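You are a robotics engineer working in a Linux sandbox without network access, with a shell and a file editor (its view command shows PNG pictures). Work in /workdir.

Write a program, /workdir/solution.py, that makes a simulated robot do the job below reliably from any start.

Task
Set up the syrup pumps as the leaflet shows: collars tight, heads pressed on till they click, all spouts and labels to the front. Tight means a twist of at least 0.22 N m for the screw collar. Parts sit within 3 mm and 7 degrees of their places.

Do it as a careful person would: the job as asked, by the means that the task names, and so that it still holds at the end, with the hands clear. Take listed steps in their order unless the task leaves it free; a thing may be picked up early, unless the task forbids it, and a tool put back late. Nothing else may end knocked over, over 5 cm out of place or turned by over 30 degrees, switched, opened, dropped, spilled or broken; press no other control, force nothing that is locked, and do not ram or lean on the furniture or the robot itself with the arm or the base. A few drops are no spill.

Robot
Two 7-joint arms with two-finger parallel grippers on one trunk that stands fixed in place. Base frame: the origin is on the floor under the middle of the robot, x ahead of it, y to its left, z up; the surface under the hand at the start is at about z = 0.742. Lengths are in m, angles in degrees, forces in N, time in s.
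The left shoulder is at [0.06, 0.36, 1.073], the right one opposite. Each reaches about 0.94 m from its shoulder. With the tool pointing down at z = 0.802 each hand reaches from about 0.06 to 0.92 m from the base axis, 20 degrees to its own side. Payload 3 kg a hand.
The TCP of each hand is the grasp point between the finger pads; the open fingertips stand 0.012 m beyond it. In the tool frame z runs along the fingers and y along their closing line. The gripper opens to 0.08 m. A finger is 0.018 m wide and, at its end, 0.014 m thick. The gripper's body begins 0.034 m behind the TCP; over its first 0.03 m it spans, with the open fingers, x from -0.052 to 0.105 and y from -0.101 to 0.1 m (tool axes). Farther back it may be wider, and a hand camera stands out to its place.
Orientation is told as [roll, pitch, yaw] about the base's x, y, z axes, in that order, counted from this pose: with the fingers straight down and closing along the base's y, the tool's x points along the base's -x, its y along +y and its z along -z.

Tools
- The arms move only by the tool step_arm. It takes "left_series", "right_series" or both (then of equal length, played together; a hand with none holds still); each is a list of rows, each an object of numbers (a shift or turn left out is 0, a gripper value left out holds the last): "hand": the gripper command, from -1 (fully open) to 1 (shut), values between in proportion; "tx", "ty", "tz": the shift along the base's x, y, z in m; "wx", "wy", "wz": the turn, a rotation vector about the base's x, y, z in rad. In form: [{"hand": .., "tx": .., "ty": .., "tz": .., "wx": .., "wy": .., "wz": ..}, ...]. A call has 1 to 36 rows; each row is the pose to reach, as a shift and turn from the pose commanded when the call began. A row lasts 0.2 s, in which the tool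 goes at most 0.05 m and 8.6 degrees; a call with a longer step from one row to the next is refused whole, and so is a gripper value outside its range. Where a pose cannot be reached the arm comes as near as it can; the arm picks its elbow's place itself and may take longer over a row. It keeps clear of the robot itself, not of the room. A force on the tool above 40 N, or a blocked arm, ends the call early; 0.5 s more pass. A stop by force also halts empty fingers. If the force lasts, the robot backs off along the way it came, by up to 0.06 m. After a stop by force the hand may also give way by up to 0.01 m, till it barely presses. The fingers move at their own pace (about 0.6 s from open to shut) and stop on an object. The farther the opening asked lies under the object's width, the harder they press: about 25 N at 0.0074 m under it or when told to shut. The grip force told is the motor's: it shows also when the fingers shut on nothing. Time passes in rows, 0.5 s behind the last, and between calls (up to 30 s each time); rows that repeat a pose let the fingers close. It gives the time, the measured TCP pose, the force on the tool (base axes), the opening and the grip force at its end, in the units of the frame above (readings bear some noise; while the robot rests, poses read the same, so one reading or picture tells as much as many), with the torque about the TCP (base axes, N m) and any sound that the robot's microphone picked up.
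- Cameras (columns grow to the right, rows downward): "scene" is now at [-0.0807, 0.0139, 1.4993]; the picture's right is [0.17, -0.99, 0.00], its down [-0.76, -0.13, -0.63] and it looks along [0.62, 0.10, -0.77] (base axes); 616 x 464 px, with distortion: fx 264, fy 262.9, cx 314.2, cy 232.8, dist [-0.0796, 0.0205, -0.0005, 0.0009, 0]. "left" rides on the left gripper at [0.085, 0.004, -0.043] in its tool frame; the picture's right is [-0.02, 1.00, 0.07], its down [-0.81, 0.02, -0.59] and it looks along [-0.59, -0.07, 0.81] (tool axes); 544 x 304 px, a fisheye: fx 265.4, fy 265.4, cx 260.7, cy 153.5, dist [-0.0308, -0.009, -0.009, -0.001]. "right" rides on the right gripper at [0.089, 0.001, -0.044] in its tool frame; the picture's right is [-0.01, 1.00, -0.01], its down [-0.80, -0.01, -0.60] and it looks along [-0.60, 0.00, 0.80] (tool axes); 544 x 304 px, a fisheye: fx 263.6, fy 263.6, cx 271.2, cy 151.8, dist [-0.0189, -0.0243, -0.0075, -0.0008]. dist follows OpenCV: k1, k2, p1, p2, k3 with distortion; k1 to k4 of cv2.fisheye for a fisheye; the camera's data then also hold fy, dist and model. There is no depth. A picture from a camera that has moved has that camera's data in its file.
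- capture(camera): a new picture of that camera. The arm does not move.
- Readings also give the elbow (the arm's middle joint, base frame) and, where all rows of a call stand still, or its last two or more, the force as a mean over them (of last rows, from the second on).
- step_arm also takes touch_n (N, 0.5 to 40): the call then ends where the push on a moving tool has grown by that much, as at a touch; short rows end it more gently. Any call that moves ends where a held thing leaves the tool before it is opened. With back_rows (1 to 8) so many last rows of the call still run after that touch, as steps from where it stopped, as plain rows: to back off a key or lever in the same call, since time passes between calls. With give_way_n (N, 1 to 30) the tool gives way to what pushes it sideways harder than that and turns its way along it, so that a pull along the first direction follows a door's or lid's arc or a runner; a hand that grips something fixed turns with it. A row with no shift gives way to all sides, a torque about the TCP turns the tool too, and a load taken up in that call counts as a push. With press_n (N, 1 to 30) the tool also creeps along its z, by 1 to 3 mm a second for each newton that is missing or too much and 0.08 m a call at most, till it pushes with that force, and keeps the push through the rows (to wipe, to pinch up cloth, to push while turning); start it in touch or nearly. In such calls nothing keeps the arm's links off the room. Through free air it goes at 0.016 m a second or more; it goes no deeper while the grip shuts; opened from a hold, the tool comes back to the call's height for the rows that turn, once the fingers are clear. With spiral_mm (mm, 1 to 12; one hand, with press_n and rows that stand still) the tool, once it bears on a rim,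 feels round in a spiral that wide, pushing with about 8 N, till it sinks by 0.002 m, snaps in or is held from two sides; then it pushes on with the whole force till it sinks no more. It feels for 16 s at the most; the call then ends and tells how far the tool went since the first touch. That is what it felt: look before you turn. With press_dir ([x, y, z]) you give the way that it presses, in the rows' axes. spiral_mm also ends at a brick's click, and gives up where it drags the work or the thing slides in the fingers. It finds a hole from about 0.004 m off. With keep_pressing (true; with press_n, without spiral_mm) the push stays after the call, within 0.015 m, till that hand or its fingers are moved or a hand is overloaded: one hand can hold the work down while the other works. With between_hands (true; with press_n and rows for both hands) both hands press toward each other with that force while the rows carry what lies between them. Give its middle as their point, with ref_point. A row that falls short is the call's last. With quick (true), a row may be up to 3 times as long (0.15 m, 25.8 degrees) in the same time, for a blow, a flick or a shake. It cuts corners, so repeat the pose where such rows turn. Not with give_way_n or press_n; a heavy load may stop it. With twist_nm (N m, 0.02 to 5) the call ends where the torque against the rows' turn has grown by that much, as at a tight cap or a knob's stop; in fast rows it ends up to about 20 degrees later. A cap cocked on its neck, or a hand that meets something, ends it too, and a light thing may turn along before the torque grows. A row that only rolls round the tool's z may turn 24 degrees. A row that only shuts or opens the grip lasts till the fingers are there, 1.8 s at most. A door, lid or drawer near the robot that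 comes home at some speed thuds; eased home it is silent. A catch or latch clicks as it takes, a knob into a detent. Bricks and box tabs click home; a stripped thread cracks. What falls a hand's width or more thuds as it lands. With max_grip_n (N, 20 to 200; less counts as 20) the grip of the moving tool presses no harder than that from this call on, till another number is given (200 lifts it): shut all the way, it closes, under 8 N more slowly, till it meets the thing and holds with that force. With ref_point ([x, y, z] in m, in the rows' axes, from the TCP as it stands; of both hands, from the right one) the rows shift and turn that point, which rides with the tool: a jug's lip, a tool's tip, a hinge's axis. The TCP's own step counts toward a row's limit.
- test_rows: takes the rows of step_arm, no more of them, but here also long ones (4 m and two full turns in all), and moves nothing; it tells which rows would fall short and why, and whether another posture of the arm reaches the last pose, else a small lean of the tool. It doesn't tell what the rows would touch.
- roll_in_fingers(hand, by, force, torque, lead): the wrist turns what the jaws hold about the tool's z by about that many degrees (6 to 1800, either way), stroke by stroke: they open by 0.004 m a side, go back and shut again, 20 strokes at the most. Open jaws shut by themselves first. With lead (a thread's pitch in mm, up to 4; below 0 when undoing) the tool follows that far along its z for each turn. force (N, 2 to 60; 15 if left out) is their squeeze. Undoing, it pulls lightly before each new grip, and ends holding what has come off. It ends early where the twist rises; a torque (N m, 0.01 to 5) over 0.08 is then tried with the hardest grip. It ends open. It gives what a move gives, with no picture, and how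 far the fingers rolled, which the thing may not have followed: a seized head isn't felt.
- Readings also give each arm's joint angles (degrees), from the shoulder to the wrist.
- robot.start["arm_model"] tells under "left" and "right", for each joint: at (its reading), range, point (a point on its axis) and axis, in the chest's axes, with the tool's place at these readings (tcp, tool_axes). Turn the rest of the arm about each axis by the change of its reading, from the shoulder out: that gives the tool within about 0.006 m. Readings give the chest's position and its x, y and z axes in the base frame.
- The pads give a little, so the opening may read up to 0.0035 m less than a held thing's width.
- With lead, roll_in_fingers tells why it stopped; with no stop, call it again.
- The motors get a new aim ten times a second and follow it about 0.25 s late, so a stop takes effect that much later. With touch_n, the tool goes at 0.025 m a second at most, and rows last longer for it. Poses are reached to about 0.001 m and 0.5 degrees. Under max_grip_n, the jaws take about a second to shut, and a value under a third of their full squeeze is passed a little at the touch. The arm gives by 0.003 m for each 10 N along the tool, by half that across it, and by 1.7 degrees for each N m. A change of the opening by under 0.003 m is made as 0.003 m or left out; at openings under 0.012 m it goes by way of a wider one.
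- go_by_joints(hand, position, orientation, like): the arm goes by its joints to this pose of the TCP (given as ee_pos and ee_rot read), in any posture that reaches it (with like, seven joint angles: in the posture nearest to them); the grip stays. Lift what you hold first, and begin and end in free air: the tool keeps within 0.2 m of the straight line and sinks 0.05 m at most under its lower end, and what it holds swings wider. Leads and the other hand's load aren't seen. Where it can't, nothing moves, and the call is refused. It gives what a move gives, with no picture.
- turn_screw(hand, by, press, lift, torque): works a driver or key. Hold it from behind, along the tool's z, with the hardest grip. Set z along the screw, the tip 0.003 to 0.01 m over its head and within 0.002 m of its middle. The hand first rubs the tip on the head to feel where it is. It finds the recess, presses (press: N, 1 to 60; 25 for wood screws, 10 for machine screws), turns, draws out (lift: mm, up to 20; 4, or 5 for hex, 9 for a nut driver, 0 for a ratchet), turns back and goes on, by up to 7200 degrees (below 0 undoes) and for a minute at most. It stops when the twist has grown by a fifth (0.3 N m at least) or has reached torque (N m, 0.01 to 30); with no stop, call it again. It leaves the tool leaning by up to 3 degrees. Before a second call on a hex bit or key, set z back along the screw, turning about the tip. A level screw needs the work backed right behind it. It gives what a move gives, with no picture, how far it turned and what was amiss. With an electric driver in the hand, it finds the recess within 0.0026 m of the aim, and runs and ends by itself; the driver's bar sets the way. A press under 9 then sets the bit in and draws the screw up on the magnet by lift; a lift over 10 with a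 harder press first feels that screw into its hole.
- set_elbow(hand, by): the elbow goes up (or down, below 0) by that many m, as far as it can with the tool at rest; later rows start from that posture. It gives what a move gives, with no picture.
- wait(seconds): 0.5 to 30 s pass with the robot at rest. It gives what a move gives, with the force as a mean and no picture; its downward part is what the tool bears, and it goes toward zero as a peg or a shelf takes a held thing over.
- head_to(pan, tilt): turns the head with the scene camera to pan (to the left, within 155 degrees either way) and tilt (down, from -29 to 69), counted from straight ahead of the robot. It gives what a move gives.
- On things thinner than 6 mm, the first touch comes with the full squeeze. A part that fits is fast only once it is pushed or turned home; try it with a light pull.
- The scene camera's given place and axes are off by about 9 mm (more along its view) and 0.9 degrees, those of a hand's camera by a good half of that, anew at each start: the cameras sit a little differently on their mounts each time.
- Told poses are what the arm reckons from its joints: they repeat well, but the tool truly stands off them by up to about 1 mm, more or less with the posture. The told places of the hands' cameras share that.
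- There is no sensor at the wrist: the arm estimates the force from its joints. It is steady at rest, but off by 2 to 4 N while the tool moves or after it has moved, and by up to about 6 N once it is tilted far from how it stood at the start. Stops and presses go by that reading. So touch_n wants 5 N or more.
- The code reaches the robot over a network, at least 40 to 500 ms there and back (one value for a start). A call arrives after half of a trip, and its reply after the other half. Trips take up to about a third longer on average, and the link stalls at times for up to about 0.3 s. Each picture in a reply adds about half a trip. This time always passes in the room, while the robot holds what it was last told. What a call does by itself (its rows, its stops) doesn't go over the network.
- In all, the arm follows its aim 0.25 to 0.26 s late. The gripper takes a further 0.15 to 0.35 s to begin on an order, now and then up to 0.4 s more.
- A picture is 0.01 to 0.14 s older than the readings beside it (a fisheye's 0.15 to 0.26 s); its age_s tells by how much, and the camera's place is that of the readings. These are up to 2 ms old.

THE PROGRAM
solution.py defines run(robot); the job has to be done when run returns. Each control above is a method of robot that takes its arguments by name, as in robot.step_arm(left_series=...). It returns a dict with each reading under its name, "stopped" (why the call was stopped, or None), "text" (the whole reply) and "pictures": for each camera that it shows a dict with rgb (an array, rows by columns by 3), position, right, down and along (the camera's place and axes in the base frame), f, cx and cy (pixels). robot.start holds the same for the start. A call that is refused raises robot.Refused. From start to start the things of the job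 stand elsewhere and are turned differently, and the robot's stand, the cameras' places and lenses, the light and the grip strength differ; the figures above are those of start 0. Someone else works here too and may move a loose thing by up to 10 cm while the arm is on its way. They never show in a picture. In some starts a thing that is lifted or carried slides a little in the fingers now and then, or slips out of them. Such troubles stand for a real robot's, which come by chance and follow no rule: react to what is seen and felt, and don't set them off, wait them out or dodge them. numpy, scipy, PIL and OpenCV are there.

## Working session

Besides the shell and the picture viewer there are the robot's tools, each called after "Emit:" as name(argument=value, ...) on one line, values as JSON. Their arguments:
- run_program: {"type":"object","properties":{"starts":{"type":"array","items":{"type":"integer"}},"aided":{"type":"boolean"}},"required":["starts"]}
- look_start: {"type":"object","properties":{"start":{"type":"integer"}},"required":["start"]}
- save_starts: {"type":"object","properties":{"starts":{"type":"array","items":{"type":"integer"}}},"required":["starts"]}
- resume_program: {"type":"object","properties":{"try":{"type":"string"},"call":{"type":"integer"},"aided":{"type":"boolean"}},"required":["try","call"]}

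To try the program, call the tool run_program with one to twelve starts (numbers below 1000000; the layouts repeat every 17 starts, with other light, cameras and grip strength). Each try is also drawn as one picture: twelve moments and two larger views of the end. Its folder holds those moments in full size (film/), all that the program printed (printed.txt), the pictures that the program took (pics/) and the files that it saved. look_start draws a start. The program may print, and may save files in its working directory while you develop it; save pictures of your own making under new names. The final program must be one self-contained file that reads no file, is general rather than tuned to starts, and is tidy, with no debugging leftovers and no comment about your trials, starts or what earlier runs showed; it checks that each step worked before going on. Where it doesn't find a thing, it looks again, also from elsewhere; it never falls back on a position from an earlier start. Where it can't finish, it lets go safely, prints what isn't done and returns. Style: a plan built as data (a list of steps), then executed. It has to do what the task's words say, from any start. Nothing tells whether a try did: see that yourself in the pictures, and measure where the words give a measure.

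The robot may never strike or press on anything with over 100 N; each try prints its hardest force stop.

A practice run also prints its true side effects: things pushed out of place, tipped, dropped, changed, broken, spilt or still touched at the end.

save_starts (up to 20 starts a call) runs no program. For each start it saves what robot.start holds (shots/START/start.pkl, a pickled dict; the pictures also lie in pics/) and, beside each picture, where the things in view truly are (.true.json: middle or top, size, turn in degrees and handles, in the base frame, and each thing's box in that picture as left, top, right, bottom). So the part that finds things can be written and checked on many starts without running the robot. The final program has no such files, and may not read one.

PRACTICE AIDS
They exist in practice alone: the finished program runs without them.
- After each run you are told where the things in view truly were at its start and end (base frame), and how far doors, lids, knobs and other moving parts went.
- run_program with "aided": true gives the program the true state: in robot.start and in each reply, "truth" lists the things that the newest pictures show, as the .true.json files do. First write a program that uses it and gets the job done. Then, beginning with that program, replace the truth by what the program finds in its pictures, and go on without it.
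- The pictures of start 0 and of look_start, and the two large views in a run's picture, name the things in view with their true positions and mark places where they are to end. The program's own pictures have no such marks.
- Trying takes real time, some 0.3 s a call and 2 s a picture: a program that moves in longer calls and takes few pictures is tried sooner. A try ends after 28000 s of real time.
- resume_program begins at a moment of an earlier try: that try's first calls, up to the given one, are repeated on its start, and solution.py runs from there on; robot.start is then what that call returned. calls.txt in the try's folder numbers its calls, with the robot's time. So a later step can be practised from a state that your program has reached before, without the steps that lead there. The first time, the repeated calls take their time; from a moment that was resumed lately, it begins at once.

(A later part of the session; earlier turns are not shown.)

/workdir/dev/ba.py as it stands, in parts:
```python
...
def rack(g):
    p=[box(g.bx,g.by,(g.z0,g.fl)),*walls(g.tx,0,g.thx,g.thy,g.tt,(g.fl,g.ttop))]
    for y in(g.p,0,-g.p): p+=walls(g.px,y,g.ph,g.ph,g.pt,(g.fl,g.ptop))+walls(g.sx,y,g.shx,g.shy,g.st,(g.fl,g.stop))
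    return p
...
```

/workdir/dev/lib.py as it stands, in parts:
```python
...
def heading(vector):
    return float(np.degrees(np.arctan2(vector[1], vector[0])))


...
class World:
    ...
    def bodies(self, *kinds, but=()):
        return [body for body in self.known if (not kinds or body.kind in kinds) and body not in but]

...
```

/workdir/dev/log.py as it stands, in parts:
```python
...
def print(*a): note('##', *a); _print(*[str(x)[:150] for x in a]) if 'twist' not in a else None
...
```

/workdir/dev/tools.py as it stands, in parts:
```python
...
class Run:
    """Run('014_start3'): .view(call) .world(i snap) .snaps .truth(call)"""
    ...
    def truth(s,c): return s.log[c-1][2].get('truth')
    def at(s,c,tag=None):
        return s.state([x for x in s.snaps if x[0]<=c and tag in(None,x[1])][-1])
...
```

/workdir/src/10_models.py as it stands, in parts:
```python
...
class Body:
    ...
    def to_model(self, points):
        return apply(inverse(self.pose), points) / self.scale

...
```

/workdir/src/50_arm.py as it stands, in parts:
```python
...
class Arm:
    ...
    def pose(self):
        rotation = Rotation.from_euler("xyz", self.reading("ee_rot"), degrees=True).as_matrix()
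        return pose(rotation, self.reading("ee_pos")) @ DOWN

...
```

```bash
cd /workdir && cat src/70_handling.py src/80_plan.py dev/log.py dev/build.sh dev/ed.py
```

```text
# ---------------------------------------------------------------------------------------------- handling

@dataclass(frozen=True)
class Seat:
    """How a kind of part sits on the thing under it. Lengths are in mm."""
    base: str
    x: float
    z: float
    spins: tuple        # turns about the vertical that leave it right
    rim: float          # how far above the seat it can first meet something
    guided: float       # below this height above the seat the seat's walls guide it
    leeway: float       # up to this height above the seat it has gone in


ANY_SPIN = tuple(range(0, 360, 30))
SEATS = {
    "trough": Seat("rack", TRAY_X, FLOOR, (0, 180), 8, 2.5, 2.5),
    "plate": Seat("rack", SLOT_X, FLOOR, (0,), 14, 9, 4),
    "bottle": Seat("rack", POCKET_X, FLOOR, (0,), 33, 27, 4),
    "stem": Seat("bottle", 0, 11, ANY_SPIN, 109, 33, 4),
    "collar": Seat("stem", 0, 103, ANY_SPIN, 60, 0, 4),
    "head": Seat("stem", 0, 144, (0,), 17, 0, 8.5),
}
STEM_TOP, THREAD_PITCH, THREAD_TRAVEL = 155.0, 3.0, 7.0
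PLACE_TOLERANCE, ANGLE_TOLERANCE, TIGHT = 3 * MM, 7.0, 0.22

# Offsets (mm) at which a part is tried in turn when it bears on a rim.
HOPS = [(0, 0), (0, 0)] + [(radius * np.cos(angle), radius * np.sin(angle)) for radius, count in ((1.3, 6), (2.5, 10))
                           for angle in np.arange(count) * 2 * np.pi / count]
IN_HAND_SLACK = np.array([1 * MM, 0.02 * MM, 1 * MM, 0.002, 0.05, 0.002])


class Hands:
    """Takes parts, seats them, screws and presses."""

    def __init__(self, rig):
        self.rig, self.world, self.planner = rig, rig.world, rig.planner

    def seat_pose(self, kind, base, bay):
        """Where the part belongs: upright on its base, and turned like the rack."""
        seat, rack = SEATS[kind], self.world.bodies("rack")[0]
        y = BAYS[bay] if base.kind == "rack" else 0.0
        point = base.to_base(np.array([seat.x, y, seat.z]) * MM)
        if base.kind == "stem":
            point[:2] = base.to_base(SEATS["head"].z * MM * Z)[:2]
        return pose(rack.pose[:3, :3], point)

    def sits(self, part, goal):
        """Whether the part is in its seat."""
        seat, offset = SEATS[part.kind], part.pose[:3, 3] - goal[:3, 3]
        if seat.spins == ANY_SPIN:
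            offset = part.to_base(part.shape.high * Z) - part.at(goal).to_base(part.shape.high * Z)
            angle = angle_between(part.pose[:3, 2], Z)
        else:
            angle = min(gap_between(part.pose, goal @ turn(Z, spin))[1] for spin in seat.spins)
        return (np.linalg.norm(offset[:2]) < PLACE_TOLERANCE and -10 * MM < offset[2] < seat.leeway * MM
                and angle < ANGLE_TOLERANCE)

    @staticmethod
    def standoff(part, tool):
        """The shift back along the tool that brings the fingertips clear of the part."""
        local = apply(inverse(tool), part.to_base(part.shape.cloud))
        return shift((local[np.abs(local[:, 0]) < 0.03, 2].min(initial=0.0) - (FINGERTIP + 12) * MM) * Z)

    def track(self, part, views):
        """Fits the part to the newest pictures; it must not have gone from its place."""
        seen = part.at(part.pose)
        others = self.world.bodies(but=[part])
        merit = fit(seen, views, others, LEVEL_SLACK, (16, 12, 8, 6, 4, 3, 3))
        if merit < CONFIRMED or gap_between(seen.pose, part.pose)[0] > 5 * MM:
            raise Trouble(f"the {part.kind} is no longer where it was")
        part.pose = seen.pose

    @staticmethod
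    def shut(part, arm, grip):
        """Shuts the fingers on the part, which they centre and square up."""
        arm.set_opening(0)
        if not grip.width - 4.5 * MM < arm.opening < grip.width + 2.5 * MM:
            raise Trouble(f"the fingers did not close on the {part.kind}")
        slip = (inverse(part.pose @ grip.tool) @ arm.pose)[:3, 3] * (1, 0, 1)
        arm.load, arm.grip = part, replace(grip, tool=grip.tool @ shift(slip))

    def take(self, part, arm, grip):
        """Takes the part, with a look from just above it and another one before the fingers shut."""
        back = self.standoff(part, part.pose @ grip.tool)
        opening = self.planner.opening_for(part, part.pose @ grip.tool, grip.width)
        self.rig.travel(arm, part.pose @ grip.tool @ back, opening)
        self.track(part, [arm.picture()])
        arm.move(part.pose @ grip.tool @ back)
        arm.creep(part.pose @ grip.tool)
        self.track(part, [arm.picture()])
        self.shut(part, arm, grip)

    def hand_over(self, first, second):
        """Passes the load from the arm of the first leg to that of the second."""
        giver, taker, part = first.arm, second.arm, first.arm.load
        self.rig.travel(giver, first.place @ giver.grip.tool)
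        self.measure_load(giver, giver.picture())
        giver.move(first.place @ giver.grip.tool)
        tool = part.pose @ second.grip.tool
        self.rig.travel(taker, tool @ shift(-0.08 * Z), second.grip.width + 4 * LEAST_GAP, alone=False)
        taker.creep(tool)
        self.shut(part, taker, second.grip)
        self.let_go(giver)
        giver.move(giver.pose @ shift(-0.05 * Z))

    def measure_load(self, arm, view):
        """Finds how the load lies in the fingers, where it may have slid or swung."""
        part, tool = arm.load, arm.pose
        lever = np.eye(6)
        lever[:3, 3:] = np.cross(part.pose[:3, 3] - tool[:3, 3], np.eye(3))
        spread = lever @ np.kron(np.eye(2), tool[:3, :3]) * IN_HAND_SLACK
        if part.kind == "head":
            spread[:, [3, 5]] *= 15
        others, seen = self.world.bodies(but=[part]), part.at(part.pose)
        merit = fit(seen, [view], others, spread @ spread.T, (16, 12, 8, 6, 4, 3, 3))
        if merit < CONFIRMED:
            raise Trouble(f"the {part.kind} is not to be seen in the fingers")
        part.pose = seen.pose
        arm.grip = replace(arm.grip, tool=inverse(part.pose) @ tool)

    def lower(self, arm, goal):
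        """Lowers the load till it sits at the goal, trying round about while it bears on a rim."""
        part, seat = arm.load, SEATS[arm.load.kind]
        height = seat.rim * MM * part.scale + 12 * MM
        self.rig.travel(arm, shift(height * Z) @ goal @ arm.grip.tool)
        for hop in HOPS:
            self.measure_load(arm, arm.picture())
            seated = shift(np.array([*hop, 0]) * MM) @ goal @ arm.grip.tool
            arm.move(shift(height * Z) @ seated)
            deepest = shift((arm.grip.drop or -2 * MM) * Z) @ seated
            if arm.feel(deepest) and 1.5 * MM < part.pose[2, 3] - goal[2, 3] < seat.guided * MM:
                arm.feel(deepest, force=12)
            height = part.pose[2, 3] - goal[2, 3]
            if height < seat.leeway * MM + arm.grip.drop / 1.5:
                return
            height += 5 * MM
            arm.move(shift(5 * MM * Z) @ arm.pose)
        raise Trouble(f"the {part.kind} does not go into its seat")

    def let_go(self, arm):
        """Opens the fingers and draws them back from the load."""
        part, arm.load = arm.load, None
        arm.set_opening(self.planner.opening_for(part, arm.pose, max(arm.opening, arm.grip.width)))
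        arm.move(arm.pose @ self.standoff(part, arm.pose))

    def push(self, arm):
        """Presses straight down; returns whether something clicked."""
        reply = arm.follow([arm.pose] * 10, press_n=28, press_dir=[0, 0, -1])
        return any(sound in str(reply.get("heard")) for sound in ("snap", "click"))

    def bring(self, part, base, bay):
        """Brings the part to its seat, or to where it can be taken in a better grip."""
        goal = self.seat_pose(part.kind, base, bay)
        legs, seated = self.planner.legs(part, [goal @ turn(Z, spin) for spin in SEATS[part.kind].spins])
        self.take(part, legs[0].arm, legs[0].grip)
        if len(legs) > 1:
            self.hand_over(*legs)
        arm = legs[-1].arm
        if not seated:
            arm.grip = replace(arm.grip, drop=0.0)
        self.lower(arm, legs[-1].place)
        part.clicked = seated and part.kind == "head" and self.push(arm)
        self.let_go(arm)
        part.pose = shift(-arm.grip.drop * Z) @ part.pose

    def stand_over(self, part, point, width):
        """Puts the open fingers of the handiest arm round the point on the part, straight from above."""
        tools = [shift(point) @ turn(Z, yaw) @ DOWN for yaw in range(0, 360, 15)]
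        arm = max(self.rig.arms, key=lambda arm: np.median(arm.spare(tools)))
        tool = tools[np.argmin(np.abs(arm.kinematics.solve(tools)[0][:, 6] - np.radians(-45)))]
        self.rig.travel(arm, tool, width)
        return arm

    def tighten(self, collar, stem):
        """Runs the collar down its thread, then turns it on slowly and measures the twist."""
        lowest = stem.to_base(STEM_TOP * MM * Z)[2] - (PALM - 2) * MM
        point = np.array([*collar.pose[:2, 3], lowest + THREAD_PITCH * MM / 2])
        arm = self.stand_over(collar, point, 0.056)
        for _ in range(12):
            reply = self.rig.link.call("roll_in_fingers", hand=arm.side, by=180, force=15, torque=0.4, lead=THREAD_PITCH)
            if reply["stopped"]:
                break
            arm.move(pose(arm.pose[:3, :3], point))
        collar.pose = shift((self.seat_pose("collar", stem, 0)[2, 3] - THREAD_TRAVEL * MM * collar.scale - collar.pose[2, 3]) * Z) @ collar.pose
        tools = [shift((*point[:2], lowest)) @ turn(Z, yaw) @ DOWN for yaw in range(0, 360, 15)]
        tool = tools[np.argmin(np.abs(arm.kinematics.solve(tools)[0][:, 6] - np.radians(-45)))]
        for _ in range(8):
            arm.move(tool)
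            slack = arm.mean_torque()
            arm.set_opening(0)
            arm.follow([tool @ turn(Z, angle) for angle in range(2, 20, 2)])
            twist = arm.mean_torque() - slack
            print("twist", round(twist, 2), round(slack, 2), arm.opening)
            arm.set_opening(0.056)
            if twist > TIGHT + 0.1:
                arm.move(shift(0.05 * Z) @ arm.pose)
                return
        raise Trouble("the collar does not come tight")


# ---------------------------------------------------------------------------------------------- the plan

ATTEMPTS = 7


@dataclass(frozen=True)
class Step:
    action: str         # the Job method that does it
    kind: str
    bay: int = 1        # counted from the left
    flavour: str = None

    def __str__(self):
        return f"{self.action} the {self.flavour + ' ' if self.flavour else ''}{self.kind} (bay {self.bay + 1})"


def make_plan(order):
    """The leaflet's steps, for the flavours in this order from left to right."""
    plan = [Step("seat", "trough")]
    plan += [Step("seat", kind, bay, flavour) for kind in ("plate", "bottle") for bay, flavour in enumerate(order)]
    plan += [Step("seat", "stem", bay) for bay in range(3)]
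    plan += [Step(action, "collar", bay) for bay in range(3) for action in ("seat", "tighten")]
    plan += [Step(action, "head", bay) for bay in range(3) for action in ("seat", "press")]
    return plan


class Job:
    """Carries out the steps of a plan, each with its check and its retries."""

    def __init__(self, rig):
        self.rig, self.world, self.hands = rig, rig.world, Hands(rig)
        self.chosen = {}

    def part(self, kind, bay, flavour=None):
        """The part that is meant for this bay; of parts that are alike, the one nearest to the robot goes first."""
        if kind == "rack":
            return self.world.bodies("rack")[0]
        if (kind, bay) not in self.chosen:
            free = [body for body in self.world.bodies(kind, but=self.chosen.values()) if body.flavour == flavour]
            if not free:
                raise Trouble(f"no {kind} was found for bay {bay + 1}")
            self.chosen[kind, bay] = min(free, key=lambda body: body.middle[0])
        return self.chosen[kind, bay]

    def seat(self, step):
        part, base = self.part(step.kind, step.bay, step.flavour), self.part(SEATS[step.kind].base, step.bay)
        views = self.rig.locate(part)
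        if part.kind in PRINTS:
            self.rig.find_print(part, views)
        if self.hands.sits(part, self.hands.seat_pose(part.kind, base, step.bay)):
            return True
        self.hands.bring(part, base, step.bay)
        return False

    def tighten(self, step):
        self.hands.tighten(self.part("collar", step.bay), self.part("stem", step.bay))
        return True

    def press(self, step):
        return self.part("head", step.bay).clicked

    def recover(self):
        for arm in self.rig.arms:
            if arm.load is not None:
                self.hands.let_go(arm)
            else:
                arm.set_opening(min(arm.opening + 8 * MM, FULL_OPENING))

    def carry_out(self, step):
        """Whether the step got done."""
        for _ in range(ATTEMPTS):
            try:
                if getattr(self, step.action)(step):
                    return True
            except Trouble as trouble:
                print(f"{step}: {trouble}")
                self.recover()
        return False

    def execute(self, plan):
        """Does the steps in their order and returns those that are not done."""
        for index, step in enumerate(plan):
            if not self.carry_out(step):
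                return plan[index:]
        return []


def run(robot):
    rig = Rig(robot)
    rig.survey()
    left = Job(rig).execute(make_plan(rig.read_order()))
    rig.park()
    print("Not done: " + "; ".join(map(str, left)) if left else "All steps are done.")


# ---- development logging
import re, pickle, time, traceback
np.set_printoptions(suppress=True, precision=4, linewidth=200)
LOG = []; TRUTH = {}; _out = open('log.txt', 'w'); _print = print; SNAPS = []
def note(*a): _print(f'[{len(LOG)}]', *a, file=_out, flush=True)
def print(*a): note('##', *a); _print(*[str(x)[:150] for x in a]) if 'twist' not in a else None
def _err(b):
    c = [t for t in TRUTH.get('t') or [] if t['name'].endswith(b.kind) and (not b.flavour or b.flavour in t['name'])]
    if not c: return ''
    t = min(c, key=lambda t: np.linalg.norm(b.middle - t['centre'])); per = {'trough': 180, 'stem': 1e-9, 'collar': 1e-9}.get(b.kind, 360)
    return 'err %.1f %.1f %.1f yaw %.0f tilt %.0f/%.0f' % (*(b.middle - t['centre']) * 1e3, (heading(-b.pose[:3, 1]) - t['yaw'] + per / 2) % per - per / 2, angle_between(b.pose[:3, 2], Z), t['tilt'])
def _wrap(owner, name, after=None, before=None):
    old = globals()[name] if owner is None else getattr(owner, name)
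    def new(*a, **k):
        if before: before(*a, **k)
        r = old(*a, **k)
        if after: after(r, *a, **k)
        return r
    globals().__setitem__(name, new) if owner is None else setattr(owner, name, new)
def _called(r, s, name, **k):
    d = dict(r)
    if d.get('pictures'): d['pictures'] = {c: {**p, 'rgb': cv2.imencode('.png', np.asarray(p['rgb'], np.uint8))[1]} for c, p in d['pictures'].items()}
    d.pop('arm_model', None); d['text'] = '\n'.join(l for l in d['text'].split('\n') if not l.startswith(('left', 'right', 'chest', 'head pan', 't:', 'truth')))
    LOG.append((name, k, d))
    if name == 'capture': TRUTH['t'] = r.get('truth')
    h = k.get('hand') or ('left' if 'left_series' in k else 'right')
    if d['text'].strip() and name not in ('capture', 'wait'): note('   ', name, h, np.array(r[h + '_ee_pos']), 'F', r[h + '_wrist_force'], re.sub(r' \(.*asked; the commanded.*got', ' touch', d['text']).replace('\n', ' | ')[:110])
_wrap(Link, 'call', _called)
_wrap(Arm, 'picture', lambda v, a: setattr(v, 'call', len(LOG)))
M = []; _wrap(None, 'fit', lambda r, *a, **k: M.append(round(r, 2)))
def _snap(tag, w, part, views): SNAPS.append((len(LOG), tag, [(b.kind, b.flavour, b.pose, b.scale) for b in w.known], w.known.index(part) if part in w.known else None, [v.call for v in views]))
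def _soft(owner, name, text, views):
    old = getattr(owner, name)
    def new(s, *a):
        part = a[0].load if isinstance(a[0], Arm) else a[0]; p0 = part.pose; _snap(name, getattr(s, 'world', s), part, views(*a)); M.clear(); r = None
        try:
            r = old(s, *a); return r
        finally: note('  ', name, r if r is not None else '', text(part), 'moved %.1f %.1f' % (gap_between(p0, part.pose)[0] * 1e3, gap_between(p0, part.pose)[1]), _err(part))
    setattr(owner, name, new)
_m = lambda p: ' '.join(map(str, M[:4])) + (f' max {max(M)}' if len(M) > 4 else '')
_soft(World, 'confirm', _m, lambda b, v: v); _soft(Hands, 'track', _m, lambda b, v: v); _soft(Hands, 'measure_load', _m, lambda a, v: [v]); _soft(World, 'face_front', lambda p: getattr(p, 'scores', ''), lambda b, v: v)
_wrap(Planner, 'legs', lambda r, s, p, *a, **k: note('   legs', [(l.arm.side, round(l.grip.width * 1e3), l.grip.cost, 'lean', round(angle_between((l.place @ l.grip.tool)[:3, 2], -Z)), l.place[:3, 3].round(3).tolist()) for l in r[0]], r[1], 'from', p.middle.round(3)))
_wrap(Job, 'carry_out', before=lambda s, step: note('STEP', step, 't', round(s.rig.link.readings['t']), 'cpu', round(time.process_time())))
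_wrap(Hands, 'lower', lambda r, s, a, g: note('   lowered', ((a.load.pose - g)[:3, 3] * 1e3).round(1)))
RIGS = []; _wrap(Rig, '__init__', lambda r, s, robot: RIGS.append(s))
def _surveyed(r, s):
    w = s.world; T = {}
    for n, k, d in LOG:
        for t in d.get('truth') or []: T[t['name'], tuple(np.round(t['centre'], 2))] = t
    TRUTH['t'] = list(T.values()); note('table', round(w.table, 4), [t['foot_top_z'][0] for t in T.values() if 'bottle' in t['name']][:1], 'scale', round(w.scale, 3)); _snap('survey', w, None, [])
    for b in w.known: note('  ', b.flavour or '', b.kind, b.middle.round(3), _err(b))
_wrap(Rig, 'survey', _surveyed)
_run = run
def run(robot):
    try: _run(robot)
    except Exception: print(traceback.format_exc()[-140:]); note(traceback.format_exc())
    finally:
        r = RIGS[0]; note('END cpu', round(time.process_time()))
        pickle.dump({'start': dict(robot.start), 'log': LOG, 'snaps': SNAPS, 'world': (r.world.table, r.world.scale, r.world.outline), 'mounts': {a.side: (a.mount.error, a.mount.table_tint) for a in r.arms}}, open('log.pkl', 'wb'))
#!/bin/bash
# build.sh [extra files appended]  -> solution.py ; lib.py = sources only
cd /workdir; cat src/*.py > dev/lib.py; cat src/*.py "$@" > solution.py; python3 -m py_compile solution.py
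import glob
def sub(prefix,old,new,count=1):
    p=glob.glob(f'/workdir/src/{prefix}*')[0] if prefix[0].isdigit() else '/workdir/'+prefix; s=open(p).read()
    assert old in s,(p,old[:60]); open(p,'w').write(s.replace(old,new,count))
def between(prefix,start,end,new):
    """replace from start (included) up to end (excluded; None = end of file)"""
    p=glob.glob(f'/workdir/src/{prefix}*')[0] if prefix[0].isdigit() else '/workdir/'+prefix; s=open(p).read()
    a=s.index(start); b=len(s) if end is None else s.index(end,a+1); open(p,'w').write(s[:a]+new+s[b:])
```

```bash
cd /workdir && cat dev/tools.py dev/par.sh; ls tmp | head -80
```

```text
import sys,pickle,time,glob,json; sys.path.insert(0,'/workdir/dev')
import lib
from lib import *
np.set_printoptions(suppress=True,linewidth=200)
def overlay(v,bodies,sc=2,others=None,reach=None,crop=None,flip=True):
    im=cv2.resize(np.clip(v.image,0,255).astype(np.uint8)[...,::-1],None,fx=sc,fy=sc,interpolation=cv2.INTER_CUBIC)
    for b in bodies:
        e=visible_edges(b,v,[o for o in (others or bodies) if o is not b],b.kind in('rack','trough'),2000)
        for p in e.pixels: cv2.circle(im,tuple(np.int32(((p+.5)*sc-.5)*16)),10,(0,255,0),-1,cv2.LINE_AA,4)
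        if reach:
            o,m=match_edges(b,v,e,reach)
            for p,w in zip(e.pixels+e.normals*o[:,None],m):
                if w>.3: cv2.circle(im,tuple(np.int32(((p+.5)*sc-.5)*16)),8,(0,0,255),-1,cv2.LINE_AA,4)
    if crop:
        c=v.project(bodies[0].middle)[0]*sc; im=cv2.getRectSubPix(im,(crop[0],crop[1]),(float(round(np.clip(c[0],0,im.shape[1]-1))),float(round(np.clip(c[1],0,im.shape[0]-1)))))
    return np.ascontiguousarray(im[::-1,::-1] if flip else im)
def grid(ims,cols,out):
    H=max(i.shape[0] for i in ims);W=max(i.shape[1] for i in ims)
    ims=[np.pad(i,((0,H-i.shape[0]),(0,W-i.shape[1]),(0,0))) for i in ims]
    while len(ims)%cols: ims.append(ims[0]*0)
    cv2.imwrite(out,np.vstack([np.hstack(ims[i:i+cols]) for i in range(0,len(ims),cols)]))
def truth_bodies(truth):
    s=[t['size'][0]/.22 for t in truth if 'trough' in t['name']]+[t['size'][2]/.155 for t in truth if 'stem' in t['name']][:1]; s=np.mean(s); out=[]
    for t in truth:
        if t['name'].split()[-1] not in('trough','plate','bottle','stem','collar','head'): continue
        a,k=t['name'].split(); sh=shape_of(k); R=turn(Z,t['yaw']+(90 if k!='plate' else 90))
        b=Body(k,sh,shift(t['centre'])@R@shift(-s*sh.middle),s,COLOURS[k],a if a in FLAVOURS else None); b.tilt=t['tilt']; out.append(b)
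    return out
def tool_of(r,h): return pose(Rotation.from_euler('xyz',r[h+'_ee_rot'],degrees=True).as_matrix(),r[h+'_ee_pos'])@DOWN
SURV=[34,35,36,20,21,22,23,24,25,26,27,28,29,30,31]
def load_survey(n):
    d=pickle.load(open(glob.glob(f'/workdir/runs/00[67]_start{n}/survey.pkl')[-1],'rb')); M={h:Mount() for h in SIDES}; V=[]
    for x in d[1:]:
        h=x['cam']; V.append(View(x['pic'],M[h],tool_of(x['read'],h),.08)); V[-1].side=h
    return V,M,d[0]['truth']
PAL=dict(vivid=(60,0,255),dark=(0,0,0),white=(255,255,255),wood=(0,170,0),table=(200,120,60))
def labels(v,flip=True):
    c=v.colours; im=sum(c[k][...,None]*np.array(PAL[k]) for k in PAL)+np.clip(1-sum(c[k] for k in PAL),0,1)[...,None]*128
    return np.clip(im,0,255).astype(np.uint8)[::-1,::-1]
def load_cal(n):
    V,M,T=load_survey(n); W=World(); W.scale,W.table,rp,m=pickle.load(open('/workdir/tmp/cals.pkl','rb'))[n]; W.table_slack=1e-6
    for h in M: M[h].error,M[h].table_tint=m[h]; M[h].known=True
    W.known.append(replace(W.new_body('rack'),pose=rp)); return W,V,T
def best_views(b,V,k=1): return sorted([v for v in V if v.unhidden(b.to_base(b.shape.corners),[]).all()] or V,key=lambda v:np.linalg.norm(v.eye-b.middle))[:k]
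from scipy.spatial import cKDTree
def paramfit(P,mk,inst,reaches,slack=LEVEL_SLACK,spacing=4.):
    """inst: (body, views, others)"""
    K=list(P); n=len(K); S=lambda P:Shape(mk(type('g',(),P)),spacing)
    for reach in reaches:
        sh=S(P); tree=cKDTree(sh.edge_points); D=[]
        for k in K:
            s2=S({**P,k:P[k]+.002}); dd,i=cKDTree(s2.edge_points).query(sh.edge_points); D.append(np.where(dd[:,None]<1e-5,(s2.edge_points[i]-sh.edge_points)/.002,0))
        D=np.array(D); N=n+6*len(inst); A=np.zeros((N,N)); g=np.zeros(N); A[range(n),range(n)]=.5; res=[]
        for j,(b,V,oth) in enumerate(inst):
            b.shape=sh; Db=b.scale*D@b.pose[:3,:3].T; wv=n+6*j+np.arange(6); wh=np.r_[np.arange(n),wv]; A[wv,wv]+=1/slack**2; ws=[]
            for v in V:
                e,o,w=edge_equations(b,v,oth,reach); idx=tree.query(b.to_model(e.points))[1]
                rows=np.column_stack([np.einsum('kni,ni->nk',Db[:,idx],e.gains),motion_rows(e,b.pose[:3,3])])
                A[np.ix_(wh,wh)]+=.25*rows.T@(rows*w[:,None]); g[wh]+=.25*rows.T@(o*w); ws+=list(w)
            res.append(np.mean(ws))
        st=np.linalg.solve(A,g)
        for i,k in enumerate(K): P[k]+=st[i]
        for j,(b,V,oth) in enumerate(inst): b.pose=nudged(b.pose,st[n+6*j:][:6])
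    print(np.round(res,2),{k:round(float(x),1) for k,x in P.items()})
def line_pose(bs,z):
    p=np.array(sorted([b.pose[:3,3] for b in bs],key=lambda c:c[1])); return shift((*(p[0]+p[-1])[:2]/2,z))@turn(Z,heading(p[-1]-p[0])-90)
def err(b,T):
    c=[t for t in T if t['name'].endswith(b.kind) and (not b.flavour or b.flavour in t['name'])]
    if not c: return None
    t=min(c,key=lambda t:np.linalg.norm(b.middle-t['centre'])); per={'trough':180,'stem':1e-9,'collar':1e-9}.get(b.kind,360)
    return np.r_[(b.middle-t['centre'])*1e3,(heading(-b.pose[:3,1])-t['yaw']+per/2)%per-per/2,angle_between(b.pose[:3,2],Z)-t['tilt']].round(1)
def load_found(n): return [Body(k,shape_of(k),p,s,COLOURS[k],f) for k,f,p,s in pickle.load(open(f'/workdir/tmp/found{n}.pkl','rb'))]
def crops(b,views,oth,size=95,sc=2,reach=None):
    ims=[]
    for v in views:
        p=np.clip(v.project(b.middle)[0],size/2-5,v.size-size/2+5).round()
        for im in(overlay(v,[b] if reach else [],sc,oth,reach,flip=False),cv2.resize(labels(v)[::-1,::-1],None,fx=sc,fy=sc)): ims.append(cv2.getRectSubPix(im,(int(size*sc),)*2,tuple(map(float,p*sc))))
    return ims
class Run:
    """Run('014_start3'): .view(call) .world(i snap) .snaps .truth(call)"""
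    def __init__(s,name):
        s.name=name; d=pickle.load(open(glob.glob(f'/workdir/runs/*{name}/log.pkl')[-1],'rb')); s.__dict__.update(log=d['log'],snaps=d['snaps'],start=d['start'],w=d['world'])
        s.M={h:Mount(e,True,t) for h,(e,t) in d['mounts'].items()}; s.caps=[i+1 for i,l in enumerate(s.log) if l[0]=='capture']
        cur=dict(s.start)
        for l in s.log: cur.update(l[2]); l[2].update({k:v for k,v in cur.items() if k.startswith(('left_','right_'))})
    @lru_cache(40)
    def view(s,c):
        n,k,d=s.log[c-1]; h=k['camera']; p=d['pictures'][h]; v=View({**p,'rgb':cv2.imdecode(p['rgb'],1)},s.M[h],tool_of(d,h),d[h+'_width']); v.call=c; v.side=h; return v
    def truth(s,c): return s.log[c-1][2].get('truth')
    def at(s,c,tag=None):
        return s.state([x for x in s.snaps if x[0]<=c and tag in(None,x[1])][-1])
    def state(s,x):
        W=World(); W.table,W.scale,W.outline=s.w; W.table_slack=1e-6
        W.known=[Body(k,shape_of(k),p,sc,COLOURS[k],f) for k,f,p,sc in x[2]]
        return W,(W.known[x[3]] if x[3] is not None else None),[s.view(i) for i in x[4]]
#!/bin/bash
# par.sh script args... : splits args over two processes
export OMP_NUM_THREADS=1 OPENBLAS_NUM_THREADS=1; s=$1; shift; a=("$@"); h=$(( (${#a[@]}+1)/2 ))
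python3 $s ${a[@]:0:$h} > tmp/o1 2>&1 & python3 $s ${a[@]:$h} > tmp/o2 2>&1; wait; cat tmp/o1; grep -q Traceback tmp/o1 || cat tmp/o2
P.json
a.png
b.png
c.py
cal0.pkl
cal1.pkl
cals.pkl
col.py
fix.pkl
found20.pkl
found21.pkl
found22.pkl
found23.pkl
found24.pkl
found25.pkl
found26.pkl
found27.pkl
found28.pkl
found29.pkl
found30.pkl
found31.pkl
found34.pkl
found35.pkl
found36.pkl
k.py
lf.py
mkcal.py
o1
o1.py
o2
ov.py
ov0.png
ov1.png
ov2.png
ov2.py
rackfit.py
t.py
tf.py
tp.py
tp2.py
```

```bash
cd /workdir && cut -c1-170 runs/015_start3/log.txt | sed -n 1,150p
```

```text
[32]     step_arm left [ 0.5554 -0.0389  0.7661] F [-0.9, 1.6, -0.3] stopped in row 7 touch
[33] table 0.7477 [0.747] scale 0.986
[33]     rack [0.605 0.002 0.766] 
[33]     leaflet [0.919 0.263 0.87 ] 
[33]    honey bottle [0.474 0.364 0.806] err 0.2 -0.6 0.1 yaw 90 tilt 0/0
[33]    berry bottle [0.589 0.226 0.807] err -0.8 0.1 0.5 yaw -91 tilt 0/0
[33]    maple bottle [0.551 0.457 0.806] err -0.0 0.2 0.1 yaw 90 tilt 0/0
[33]     stand [ 0.715 -0.266  0.804] 
[33]     holder [ 0.567 -0.304  0.756] 
[33]     board [0.705 0.297 0.753] 
[33]     trough [0.429 0.115 0.757] err -0.4 0.4 0.0 yaw 0 tilt 0/0
[33]    maple plate [ 0.543 -0.377  0.771] err -0.8 0.9 -0.0 yaw 180 tilt 0/0
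[33]    honey plate [ 0.567 -0.304  0.771] err -0.6 -0.5 -0.4 yaw -179 tilt 1/0
[33]    berry plate [ 0.592 -0.23   0.771] err 0.0 -0.4 -0.0 yaw -179 tilt 0/0
[33]     stem [ 0.72  -0.323  0.83 ] err -0.4 0.2 0.1 yaw 0 tilt 0/0
[33]     stem [ 0.715 -0.265  0.83 ] err -0.1 0.6 0.1 yaw -0 tilt 0/0
[33]     stem [ 0.71  -0.208  0.83 ] err -0.1 0.2 0.1 yaw -0 tilt 0/0
[33]     collar [ 0.455 -0.092  0.758] err 0.2 0.3 -0.3 yaw -0 tilt 0/0
[33]     collar [ 0.45  -0.401  0.758] err -0.4 0.7 -0.3 yaw -0 tilt 0/0
[33]     collar [ 0.451 -0.219  0.758] err -0.7 -0.1 -0.3 yaw 0 tilt 0/0
[33]     head [0.724 0.155 0.761] err -1.0 -0.2 0.8 yaw -0 tilt 0/0
[33]     head [0.676 0.28  0.773] err -0.4 -0.3 0.1 yaw -0 tilt 1/0
[33]     head [0.664 0.335 0.773] err -0.3 -0.5 -0.3 yaw 0 tilt 0/0
[36] STEP seat the trough (bay 2) t 119 cpu 60
[40]    confirm True 0.41 0.55 moved 1.5 3.0 err 0.2 0.3 1.2 yaw -0 tilt 3/0
[40]    legs [('right', 51, 0, 'lean', 0, [0.555, 0.001, 0.753])] True from [0.429 0.115 0.758]
[44]    track  0.43 moved 2.2 0.0 err -0.3 2.5 1.2 yaw 0 tilt 3/0
[47]    track  0.32 moved 0.9 0.1 err -0.8 3.2 1.2 yaw -0 tilt 3/0
[52]    measure_load  0.34 moved 1.7 0.4 err 0.2 2.7 -0.4 yaw 0 tilt 0/3
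[54]     step_arm right [ 0.5559 -0.0392  0.7789] F [0.9, 2.6, -0.6] stopped in row 8 touch
[56]    measure_load  0.35 moved 0.6 0.4 err -0.4 1.8 -0.2 yaw 0 tilt 0/3
[58]     step_arm right [ 0.5556 -0.0418  0.7805] F [1.5, 1.3, -0.5] stopped in row 3 touch
[60]    measure_load  0.39 moved 0.4 0.1 err 0.3 1.8 -0.1 yaw 0 tilt 0/3
[62]     step_arm right [ 0.5576 -0.0391  0.7763] F [-0.7, 1.3, 0.7] stopped in row 4 touch
[62]    lowered [1.8 1.3 0.8]
[69]    confirm True 0.38 0.51 moved 2.3 0.9 err -0.6 0.6 -1.1 yaw 0 tilt 1/0
[69] STEP seat the maple plate (bay 1) t 184 cpu 62
[73]    confirm True 0.28 0.6 moved 7.2 6.1 err 1.2 -1.8 -5.1 yaw -179 tilt 6/0
[73]    face_front True [0.13 0.5 ] moved 0.0 0.0 err 1.2 -1.8 -5.1 yaw -179 tilt 6/0
[73]    legs [('right', 5, 2, 'lean', 0, [0.594, 0.084, 0.753])] True from [ 0.545 -0.38   0.766]
[76]    track  0.47 moved 0.0 0.0 err 1.2 -1.8 -5.1 yaw -179 tilt 6/0
[76] ## seat the maple plate (bay 1): the plate is no longer where it was
[83]    confirm True 0.46 0.66 moved 5.0 4.2 err 0.2 0.3 -1.3 yaw 179 tilt 3/0
[83]    face_front True [0.11 0.5 ] moved 0.0 180.0 err 0.2 0.3 -1.3 yaw -1 tilt 3/0
[83]    legs [('right', 51, 0, 'lean', 0, [0.594, 0.084, 0.753])] True from [ 0.544 -0.378  0.77 ]
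[86]    track  0.76 moved 1.4 2.0 err 1.5 -0.2 -1.3 yaw 1 tilt 3/0
[89]    track  0.82 moved 1.8 0.4 err -0.1 0.5 -1.3 yaw 1 tilt 3/0
[94]    measure_load  0.73 moved 2.3 2.5 err 1.5 0.2 -0.0 yaw 1 tilt 2/2
[96]     step_arm right [0.5925 0.0842 0.792 ] F [2.4, 0.4, -0.1] stopped in row 8 touch
[98]    measure_load  0.76 moved 0.3 0.0 err 1.3 0.1 0.3 yaw 1 tilt 0/1
[100]     step_arm right [0.5911 0.0842 0.7933] F [1.6, 0.5, 1.2] stopped in row 3 touch
[102]    measure_load  0.74 moved 0.6 0.5 err 0.5 0.2 0.2 yaw 1 tilt 1/1
[104]     step_arm right [0.5929 0.0844 0.781 ] F [0.3, 0.6, 1.2] stopped in row 7 touch
[104]    lowered [0.8 0.3 0.8]
[114]    confirm True 0.52 0.56 moved 1.7 1.2 err -1.4 -0.8 0.5 yaw 0 tilt 0/0
[114]    face_front False [0.5 0.5] moved 0.0 0.0 err -1.4 -0.8 0.5 yaw 0 tilt 0/0
[117]    face_front True [0.5  0.95] moved 0.0 0.0 err -1.4 -0.8 0.5 yaw 0 tilt 0/0
[117] STEP seat the berry plate (bay 2) t 279 cpu 67
[121]    confirm True 0.49 0.57 moved 1.0 1.8 err -0.3 -0.5 -1.0 yaw 179 tilt 1/0
[121]    face_front False [0.5  0.72] moved 0.0 180.0 err -0.3 -0.5 -1.0 yaw -1 tilt 1/0
[123]    face_front True [0.12 0.72] moved 0.0 0.0 err -0.3 -0.5 -1.0 yaw -1 tilt 1/0
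[123]    legs [('right', 51, 0, 'lean', 0, [0.596, 0.002, 0.753])] True from [ 0.592 -0.231  0.77 ]
[126]    track  0.75 moved 1.7 2.0 err 1.4 -0.4 -1.0 yaw 1 tilt 1/0
[129]    track  0.41 moved 1.3 6.9 err 0.3 0.3 -1.0 yaw -6 tilt 1/0
[134]    measure_load  0.71 moved 1.6 1.3 err -1.3 -0.4 -0.1 yaw 2 tilt 1/1
[136]     step_arm right [0.5951 0.0016 0.7923] F [0.4, 0.7, 0.5] stopped in row 7 touch
[138]    measure_load  0.72 moved 0.4 0.1 err -0.9 -0.3 0.0 yaw 1 tilt 0/2
[140]     step_arm right [0.5947 0.0015 0.7891] F [-0.5, 0.2, -0.5] stopped in row 5 touch
[141]    lowered [-0.4 -0.   1.3]
[150]    confirm True 0.38 0.39 moved 0.1 0.6 err -1.2 -0.5 1.0 yaw 1 tilt 0/0
[150]    face_front False [0.5 0.5] moved 0.0 0.0 err -1.2 -0.5 1.0 yaw 1 tilt 0/0
[152]    face_front True [0.5  0.95] moved 0.0 0.0 err -1.2 -0.5 1.0 yaw 1 tilt 0/0
[152] STEP seat the honey plate (bay 3) t 358 cpu 70
[156]    confirm True 0.39 0.46 moved 0.5 1.7 err -1.1 -0.6 -0.4 yaw 179 tilt 1/0
[156]    face_front True [0.5  0.85] moved 0.0 180.0 err -1.1 -0.6 -0.4 yaw -1 tilt 1/0
[156]    legs [('right', 51, 0, 'lean', 0, [0.598, -0.081, 0.753])] True from [ 0.567 -0.305  0.771]
[159]    track  0.59 moved 3.9 0.1 err 2.7 -1.1 -0.4 yaw -1 tilt 1/0
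[162]    track  0.87 moved 2.4 0.9 err 0.5 -0.2 -0.4 yaw -1 tilt 1/0
[167]    measure_load  0.75 moved 2.0 2.0 err 0.2 0.1 0.9 yaw -0 tilt 2/2
[169]     step_arm right [ 0.5957 -0.082   0.7932] F [1.3, 0.9, -0.7] stopped in row 7 touch
[171]    measure_load  0.68 moved 0.4 0.5 err 0.7 0.2 1.1 yaw -0 tilt 1/1
[173]     step_arm right [ 0.5952 -0.0805  0.7926] F [1.8, 1.3, -0.7] stopped in row 4 touch
[175]    measure_load  0.6 moved 0.1 0.1 err -0.3 -0.5 0.8 yaw 0 tilt 0/0
[177]     step_arm right [ 0.5958 -0.0804  0.7927] F [0.6, -0.2, -0.3] stopped in row 4 touch
[179]    measure_load  0.67 moved 0.5 0.5 err -0.1 -0.5 0.5 yaw 0 tilt 0/1
[181]     step_arm right [ 0.5953 -0.0806  0.7925] F [-0.9, 0.2, 2.3] stopped in row 4 touch
[183]    measure_load  0.65 moved 0.4 0.4 err 0.1 -0.5 1.4 yaw 0 tilt 0/1
[185]     step_arm right [ 0.5953 -0.0803  0.7928] F [0.8, 0.1, 0.1] stopped in row 4 touch
[187]    measure_load  0.76 moved 0.1 0.2 err -0.2 -0.4 1.5 yaw -0 tilt 0/0
[189]     step_arm right [ 0.5935 -0.0807  0.7941] F [1.2, 0.5, 0.2] stopped in row 4 touch
[191]    measure_load  0.67 moved 0.3 0.1 err 0.3 0.5 0.2 yaw 0 tilt 0/0
[193]     step_arm right [ 0.5947 -0.0824  0.7931] F [2.4, 1.1, -1.8] stopped in row 4 touch
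[195]    measure_load  0.79 moved 0.3 0.3 err 0.6 -0.4 0.6 yaw 0 tilt 0/0
[197]     step_arm right [ 0.5951 -0.0829  0.793 ] F [-1.6, 0.8, -1.0] stopped in row 4 touch
[199]    measure_load  0.6 moved 0.2 0.1 err 0.8 0.0 0.6 yaw -0 tilt 0/1
[201]     step_arm right [ 0.5963 -0.081   0.7925] F [1.0, 0.0, -0.3] stopped in row 4 touch
[203]    measure_load  0.8 moved 0.3 0.5 err 0.4 0.1 1.0 yaw -0 tilt 1/1
[205]     step_arm right [ 0.5979 -0.0798  0.7937] F [-0.4, 0.1, 0.9] stopped in row 4 touch
[207]    measure_load  0.76 moved 1.7 2.1 err -0.8 0.2 0.4 yaw 0 tilt 2/0
[209]     step_arm right [ 0.5959 -0.0786  0.7937] F [0.2, -0.3, 0.2] stopped in row 4 touch
[211]    measure_load  0.73 moved 0.5 0.4 err -0.4 -0.5 0.5 yaw 0 tilt 0/2
[213]     step_arm right [ 0.594  -0.0787  0.7939] F [-0.5, -0.3, 0.4] stopped in row 4 touch
[215]    measure_load  0.8 moved 1.5 1.7 err 0.6 0.4 0.6 yaw -0 tilt 2/2
[217]     step_arm right [ 0.5927 -0.0796  0.7938] F [1.3, 0.4, 1.8] stopped in row 4 touch
[219]    measure_load  0.84 moved 0.2 0.2 err 1.1 -0.1 0.7 yaw 0 tilt 0/0
[221]     step_arm right [ 0.5919 -0.0808  0.7938] F [1.0, 1.9, -0.4] stopped in row 4 touch
[223]    measure_load  0.83 moved 0.2 0.1 err 0.4 0.7 0.2 yaw 0 tilt 0/0
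[225]     step_arm right [ 0.5919 -0.0831  0.7935] F [1.3, -0.7, 0.4] stopped in row 4 touch
[227]    measure_load  0.78 moved 0.2 0.2 err 0.5 0.4 0.4 yaw -0 tilt 0/0
[229]     step_arm right [ 0.5939 -0.0832  0.7935] F [0.5, 1.0, -0.1] stopped in row 4 touch
[231]    measure_load  0.74 moved 0.1 0.0 err 0.3 -0.2 1.0 yaw 0 tilt 0/0
[233]     step_arm right [ 0.5949 -0.0838  0.7936] F [1.2, 0.0, 1.9] stopped in row 4 touch
[235]    measure_load  0.75 moved 0.6 0.7 err -0.3 0.2 1.1 yaw 0 tilt 1/0
[237]     step_arm right [ 0.5975 -0.0832  0.7935] F [1.2, 0.6, 1.2] stopped in row 4 touch
[238] ## seat the honey plate (bay 3): the plate does not go into its seat
[246]    confirm False 0.15 0.18 moved 0.0 0.0 err 2.6 -0.7 19.1 yaw 0 tilt 0/74
[260]    confirm True 0.3 0.48 moved 3.2 3.6 err -2.8 0.4 -1.3 yaw -0 tilt 94/74
[260]    face_front True [0.02 0.5 ] moved 0.0 180.0 err -2.8 0.4 -1.3 yaw 180 tilt 94/74
[260]    legs [('left', 51, 1, 'lean', 80, [0.494, 0.015, 1.098]), ('right', 5, 2, 'lean', 0, [0.598, -0.081, 0.753])] True from [ 0.595 -0.082  0.77 ]
[264]    track  0.23 moved 0.0 0.0 err -2.8 0.4 -1.3 yaw 180 tilt 94/74
[264] ## seat the honey plate (bay 3): the plate is no longer where it was
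[271]    confirm True 0.32 0.57 moved 6.8 14.8 err -0.8 0.1 0.2 yaw -180 tilt 109/74
[271]    face_front True [0.03 0.5 ] moved 0.0 0.0 err -0.8 0.1 0.2 yaw -180 tilt 109/74
[271]    legs [('left', 51, 1, 'lean', 80, [0.494, 0.015, 1.098]), ('right', 5, 2, 'lean', 0, [0.598, -0.081, 0.753])] True from [ 0.597 -0.082  0.771]
[274]    track  0.59 moved 0.2 0.1 err -0.6 0.0 0.2 yaw -180 tilt 109/74
[277]    track  0.52 moved 0.2 0.3 err -0.4 -0.1 0.2 yaw -180 tilt 109/74
[281]    measure_load  0.68 moved 0.7 1.7 err 0.3 0.2 0.5 yaw 179 tilt 60/121
[292]    measure_load  0.69 moved 0.5 0.3 err -0.0 0.1 -0.7 yaw -180 tilt 0/180
[294]    lowered [ 0.1 -0.3  6. ]
[301]    confirm True 0.53 0.58 moved 0.4 0.2 err 0.2 0.3 -0.8 yaw -179 tilt 0/180
[301]    face_front True [0.5 0.9] moved 0.0 0.0 err 0.2 0.3 -0.8 yaw -179 tilt 0/180
[301] STEP seat the maple bottle (bay 1) t 637 cpu 117
[307]    confirm True 0.45 0.53 moved 0.3 0.5 err -0.2 0.3 0.1 yaw 90 tilt 0/0
[307]    face_front False [0.09 0.42 0.5  0.5 ] moved 0.0 180.0 err -0.2 0.3 0.1 yaw -90 tilt 0/0
[309]    face_front False [0.05 0.09 0.5  0.5 ] moved 0.0 0.0 err -0.2 0.3 0.1 yaw -90 tilt 0/0
[311]    face_front False [0.03 0.05 0.5  0.5 ] moved 0.0 0.0 err -0.2 0.3 0.1 yaw -90 tilt 0/0
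[313]    face_front True [0.03 0.05 0.05 0.5 ] moved 0.0 90.0 err -0.2 0.3 0.1 yaw -0 tilt 0/0
[313]    legs [('left', 55, 0, 'lean', 0, [0.645, 0.085, 0.753])] True from [0.551 0.457 0.806]
[316]    track  0.55 moved 0.3 0.3 err 0.1 0.2 0.1 yaw 0 tilt 0/0
[319]    track  0.51 moved 0.3 0.1 err 0.3 0.1 0.1 yaw 0 tilt 0/0
[324]    measure_load  0.7 moved 1.0 0.5 err 0.2 0.6 0.8 yaw 0 tilt 1/0
[326]     step_arm left [0.6456 0.0845 0.8422] F [2.5, 0.5, -2.3] stopped in row 16 touch
[326]    lowered [ 0.8 -0.8  1.3]
[333]    confirm True 0.57 0.59 moved 1.0 0.2 err 0.1 0.4 1.0 yaw 0 tilt 0/0
[333]    face_front False [0.18 0.5  0.5  0.5 ] moved 0.0 0.0 err 0.1 0.4 1.0 yaw 0 tilt 0/0
[335]    face_front True [0.18 0.5  0.5  0.96] moved 0.0 0.0 err 0.1 0.4 1.0 yaw 0 tilt 0/0
[335] STEP seat the berry bottle (bay 2) t 706 cpu 121
[339]    confirm True 0.56 0.6 moved 0.0 0.5 err -0.8 0.1 0.5 yaw -90 tilt 0/0
[339]    face_front False [0.08 0.4  0.5  0.5 ] moved 0.0 90.0 err -0.8 0.1 0.5 yaw -0 tilt 0/0
[341]    face_front False [0.03 0.4  0.5  0.5 ] moved 0.0 0.0 err -0.8 0.1 0.5 yaw -0 tilt 0/0
```

```bash
cd /workdir && cat > tmp/t.py <<'E'
import sys; sys.path.insert(0,'dev')
from tools import *
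R=Run('015_start3')
W,p,v=R.at(171); rack=W.bodies('rack')[0]; print(rack.pose[:3,3],heading(rack.pose[:3,0]),W.scale)
for c in R.caps:
    if 90<c<305:
        for t in R.truth(c) or []:
            if 'plate' in t['name'] and abs(rack.to_model(np.array(t['centre']))[1])<.1 and abs(rack.to_model(np.array(t['centre']))[0])<.03 and (t['name'][0]=='mbh'[(c>118)+(c>153)]):
                print(c,t['name'],(rack.to_model(np.array(t['centre']))*1e3).round(1),t['yaw'],t['tilt'])
print(t)
E
python3 tmp/t.py
```

```text
[0.60493816 0.00172236 0.74767548] 1.2257755048392809 0.9856286931796208
94 maple plate [-9.3 83.7 52.1] -90.0 2
98 maple plate [-10.3  83.7  40.9] -90.0 1
102 maple plate [-10.3  83.7  42.9] -90.0 1
110 maple plate [-8.3 84.7 24.7] -90.0 0
114 maple plate [-8.3 84.7 24.7] -90.0 0
117 maple plate [-8.3 84.7 24.7] -90.0 0
134 berry plate [-9.1  0.5 52.1] -90.0 1
138 berry plate [-8.   0.5 41.9] -90.0 2
147 berry plate [-8.   0.5 24.7] -89.0 0
150 berry plate [-8.   0.5 24.7] -89.0 0
152 berry plate [-8.   0.5 24.7] -89.0 0
167 honey plate [ -7.8 -83.8  51.1] -89.0 2
171 honey plate [ -9.9 -84.8  40.9] -89.0 1
175 honey plate [ -8.8 -82.7  40.9] -89.0 0
179 honey plate [ -7.8 -82.8  40.9] -89.0 1
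183 honey plate [ -8.8 -82.7  40.9] -89.0 1
187 honey plate [ -8.8 -82.7  40.9] -89.0 0
191 honey plate [-10.9 -83.7  42.9] -89.0 0
195 honey plate [-10.9 -84.7  41.9] -89.0 0
199 honey plate [ -9.9 -85.8  41.9] -89.0 1
203 honey plate [ -7.8 -83.8  40.9] -89.0 1
207 honey plate [ -5.8 -82.8  41.9] -89.0 0
211 honey plate [ -7.8 -80.7  41.9] -89.0 2
215 honey plate [ -9.8 -81.7  41.9] -89.0 2
219 honey plate [-12.9 -82.7  41.9] -89.0 0
223 honey plate [-11.9 -84.7  42.9] -89.0 0
227 honey plate [-11.9 -86.7  42.9] -89.0 0
231 honey plate [ -9.9 -86.8  41.9] -89.0 0
235 honey plate [ -8.9 -86.8  41.9] -89.0 0
244 honey plate [ -8.9 -84.8  23.7] -89.0 74
246 honey plate [ -8.9 -84.8  23.7] -89.0 74
248 honey plate [ -8.9 -84.8  23.7] -89.0 74
250 honey plate [ -8.9 -84.8  23.7] -89.0 74
252 honey plate [ -8.9 -84.8  23.7] -89.0 74
254 honey plate [ -8.9 -84.8  23.7] -89.0 74
257 honey plate [ -8.9 -84.8  23.7] -89.0 74
260 honey plate [ -8.9 -84.8  23.7] -89.0 74
264 honey plate [ -8.9 -84.8  23.7] -89.0 74
269 honey plate [ -8.9 -84.8  23.7] -89.0 74
271 honey plate [ -8.9 -84.8  23.7] -89.0 74
274 honey plate [ -8.9 -84.8  23.7] -89.0 74
277 honey plate [ -8.9 -84.8  23.7] -89.0 74
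292 honey plate [ -8.8 -83.8  52.1] 91.0 180
299 honey plate [ -8.9 -84.8  24.7] 91.0 180
301 honey plate [ -8.9 -84.8  24.7] 91.0 180
{'name': 'pump head', 'centre': [0.725, 0.155, 0.76], 'size': [0.033, 0.096, 0.026], 'yaw': 24.0, 'tilt': 0, 'foot_top_z': [0.747, 0.773]}
```

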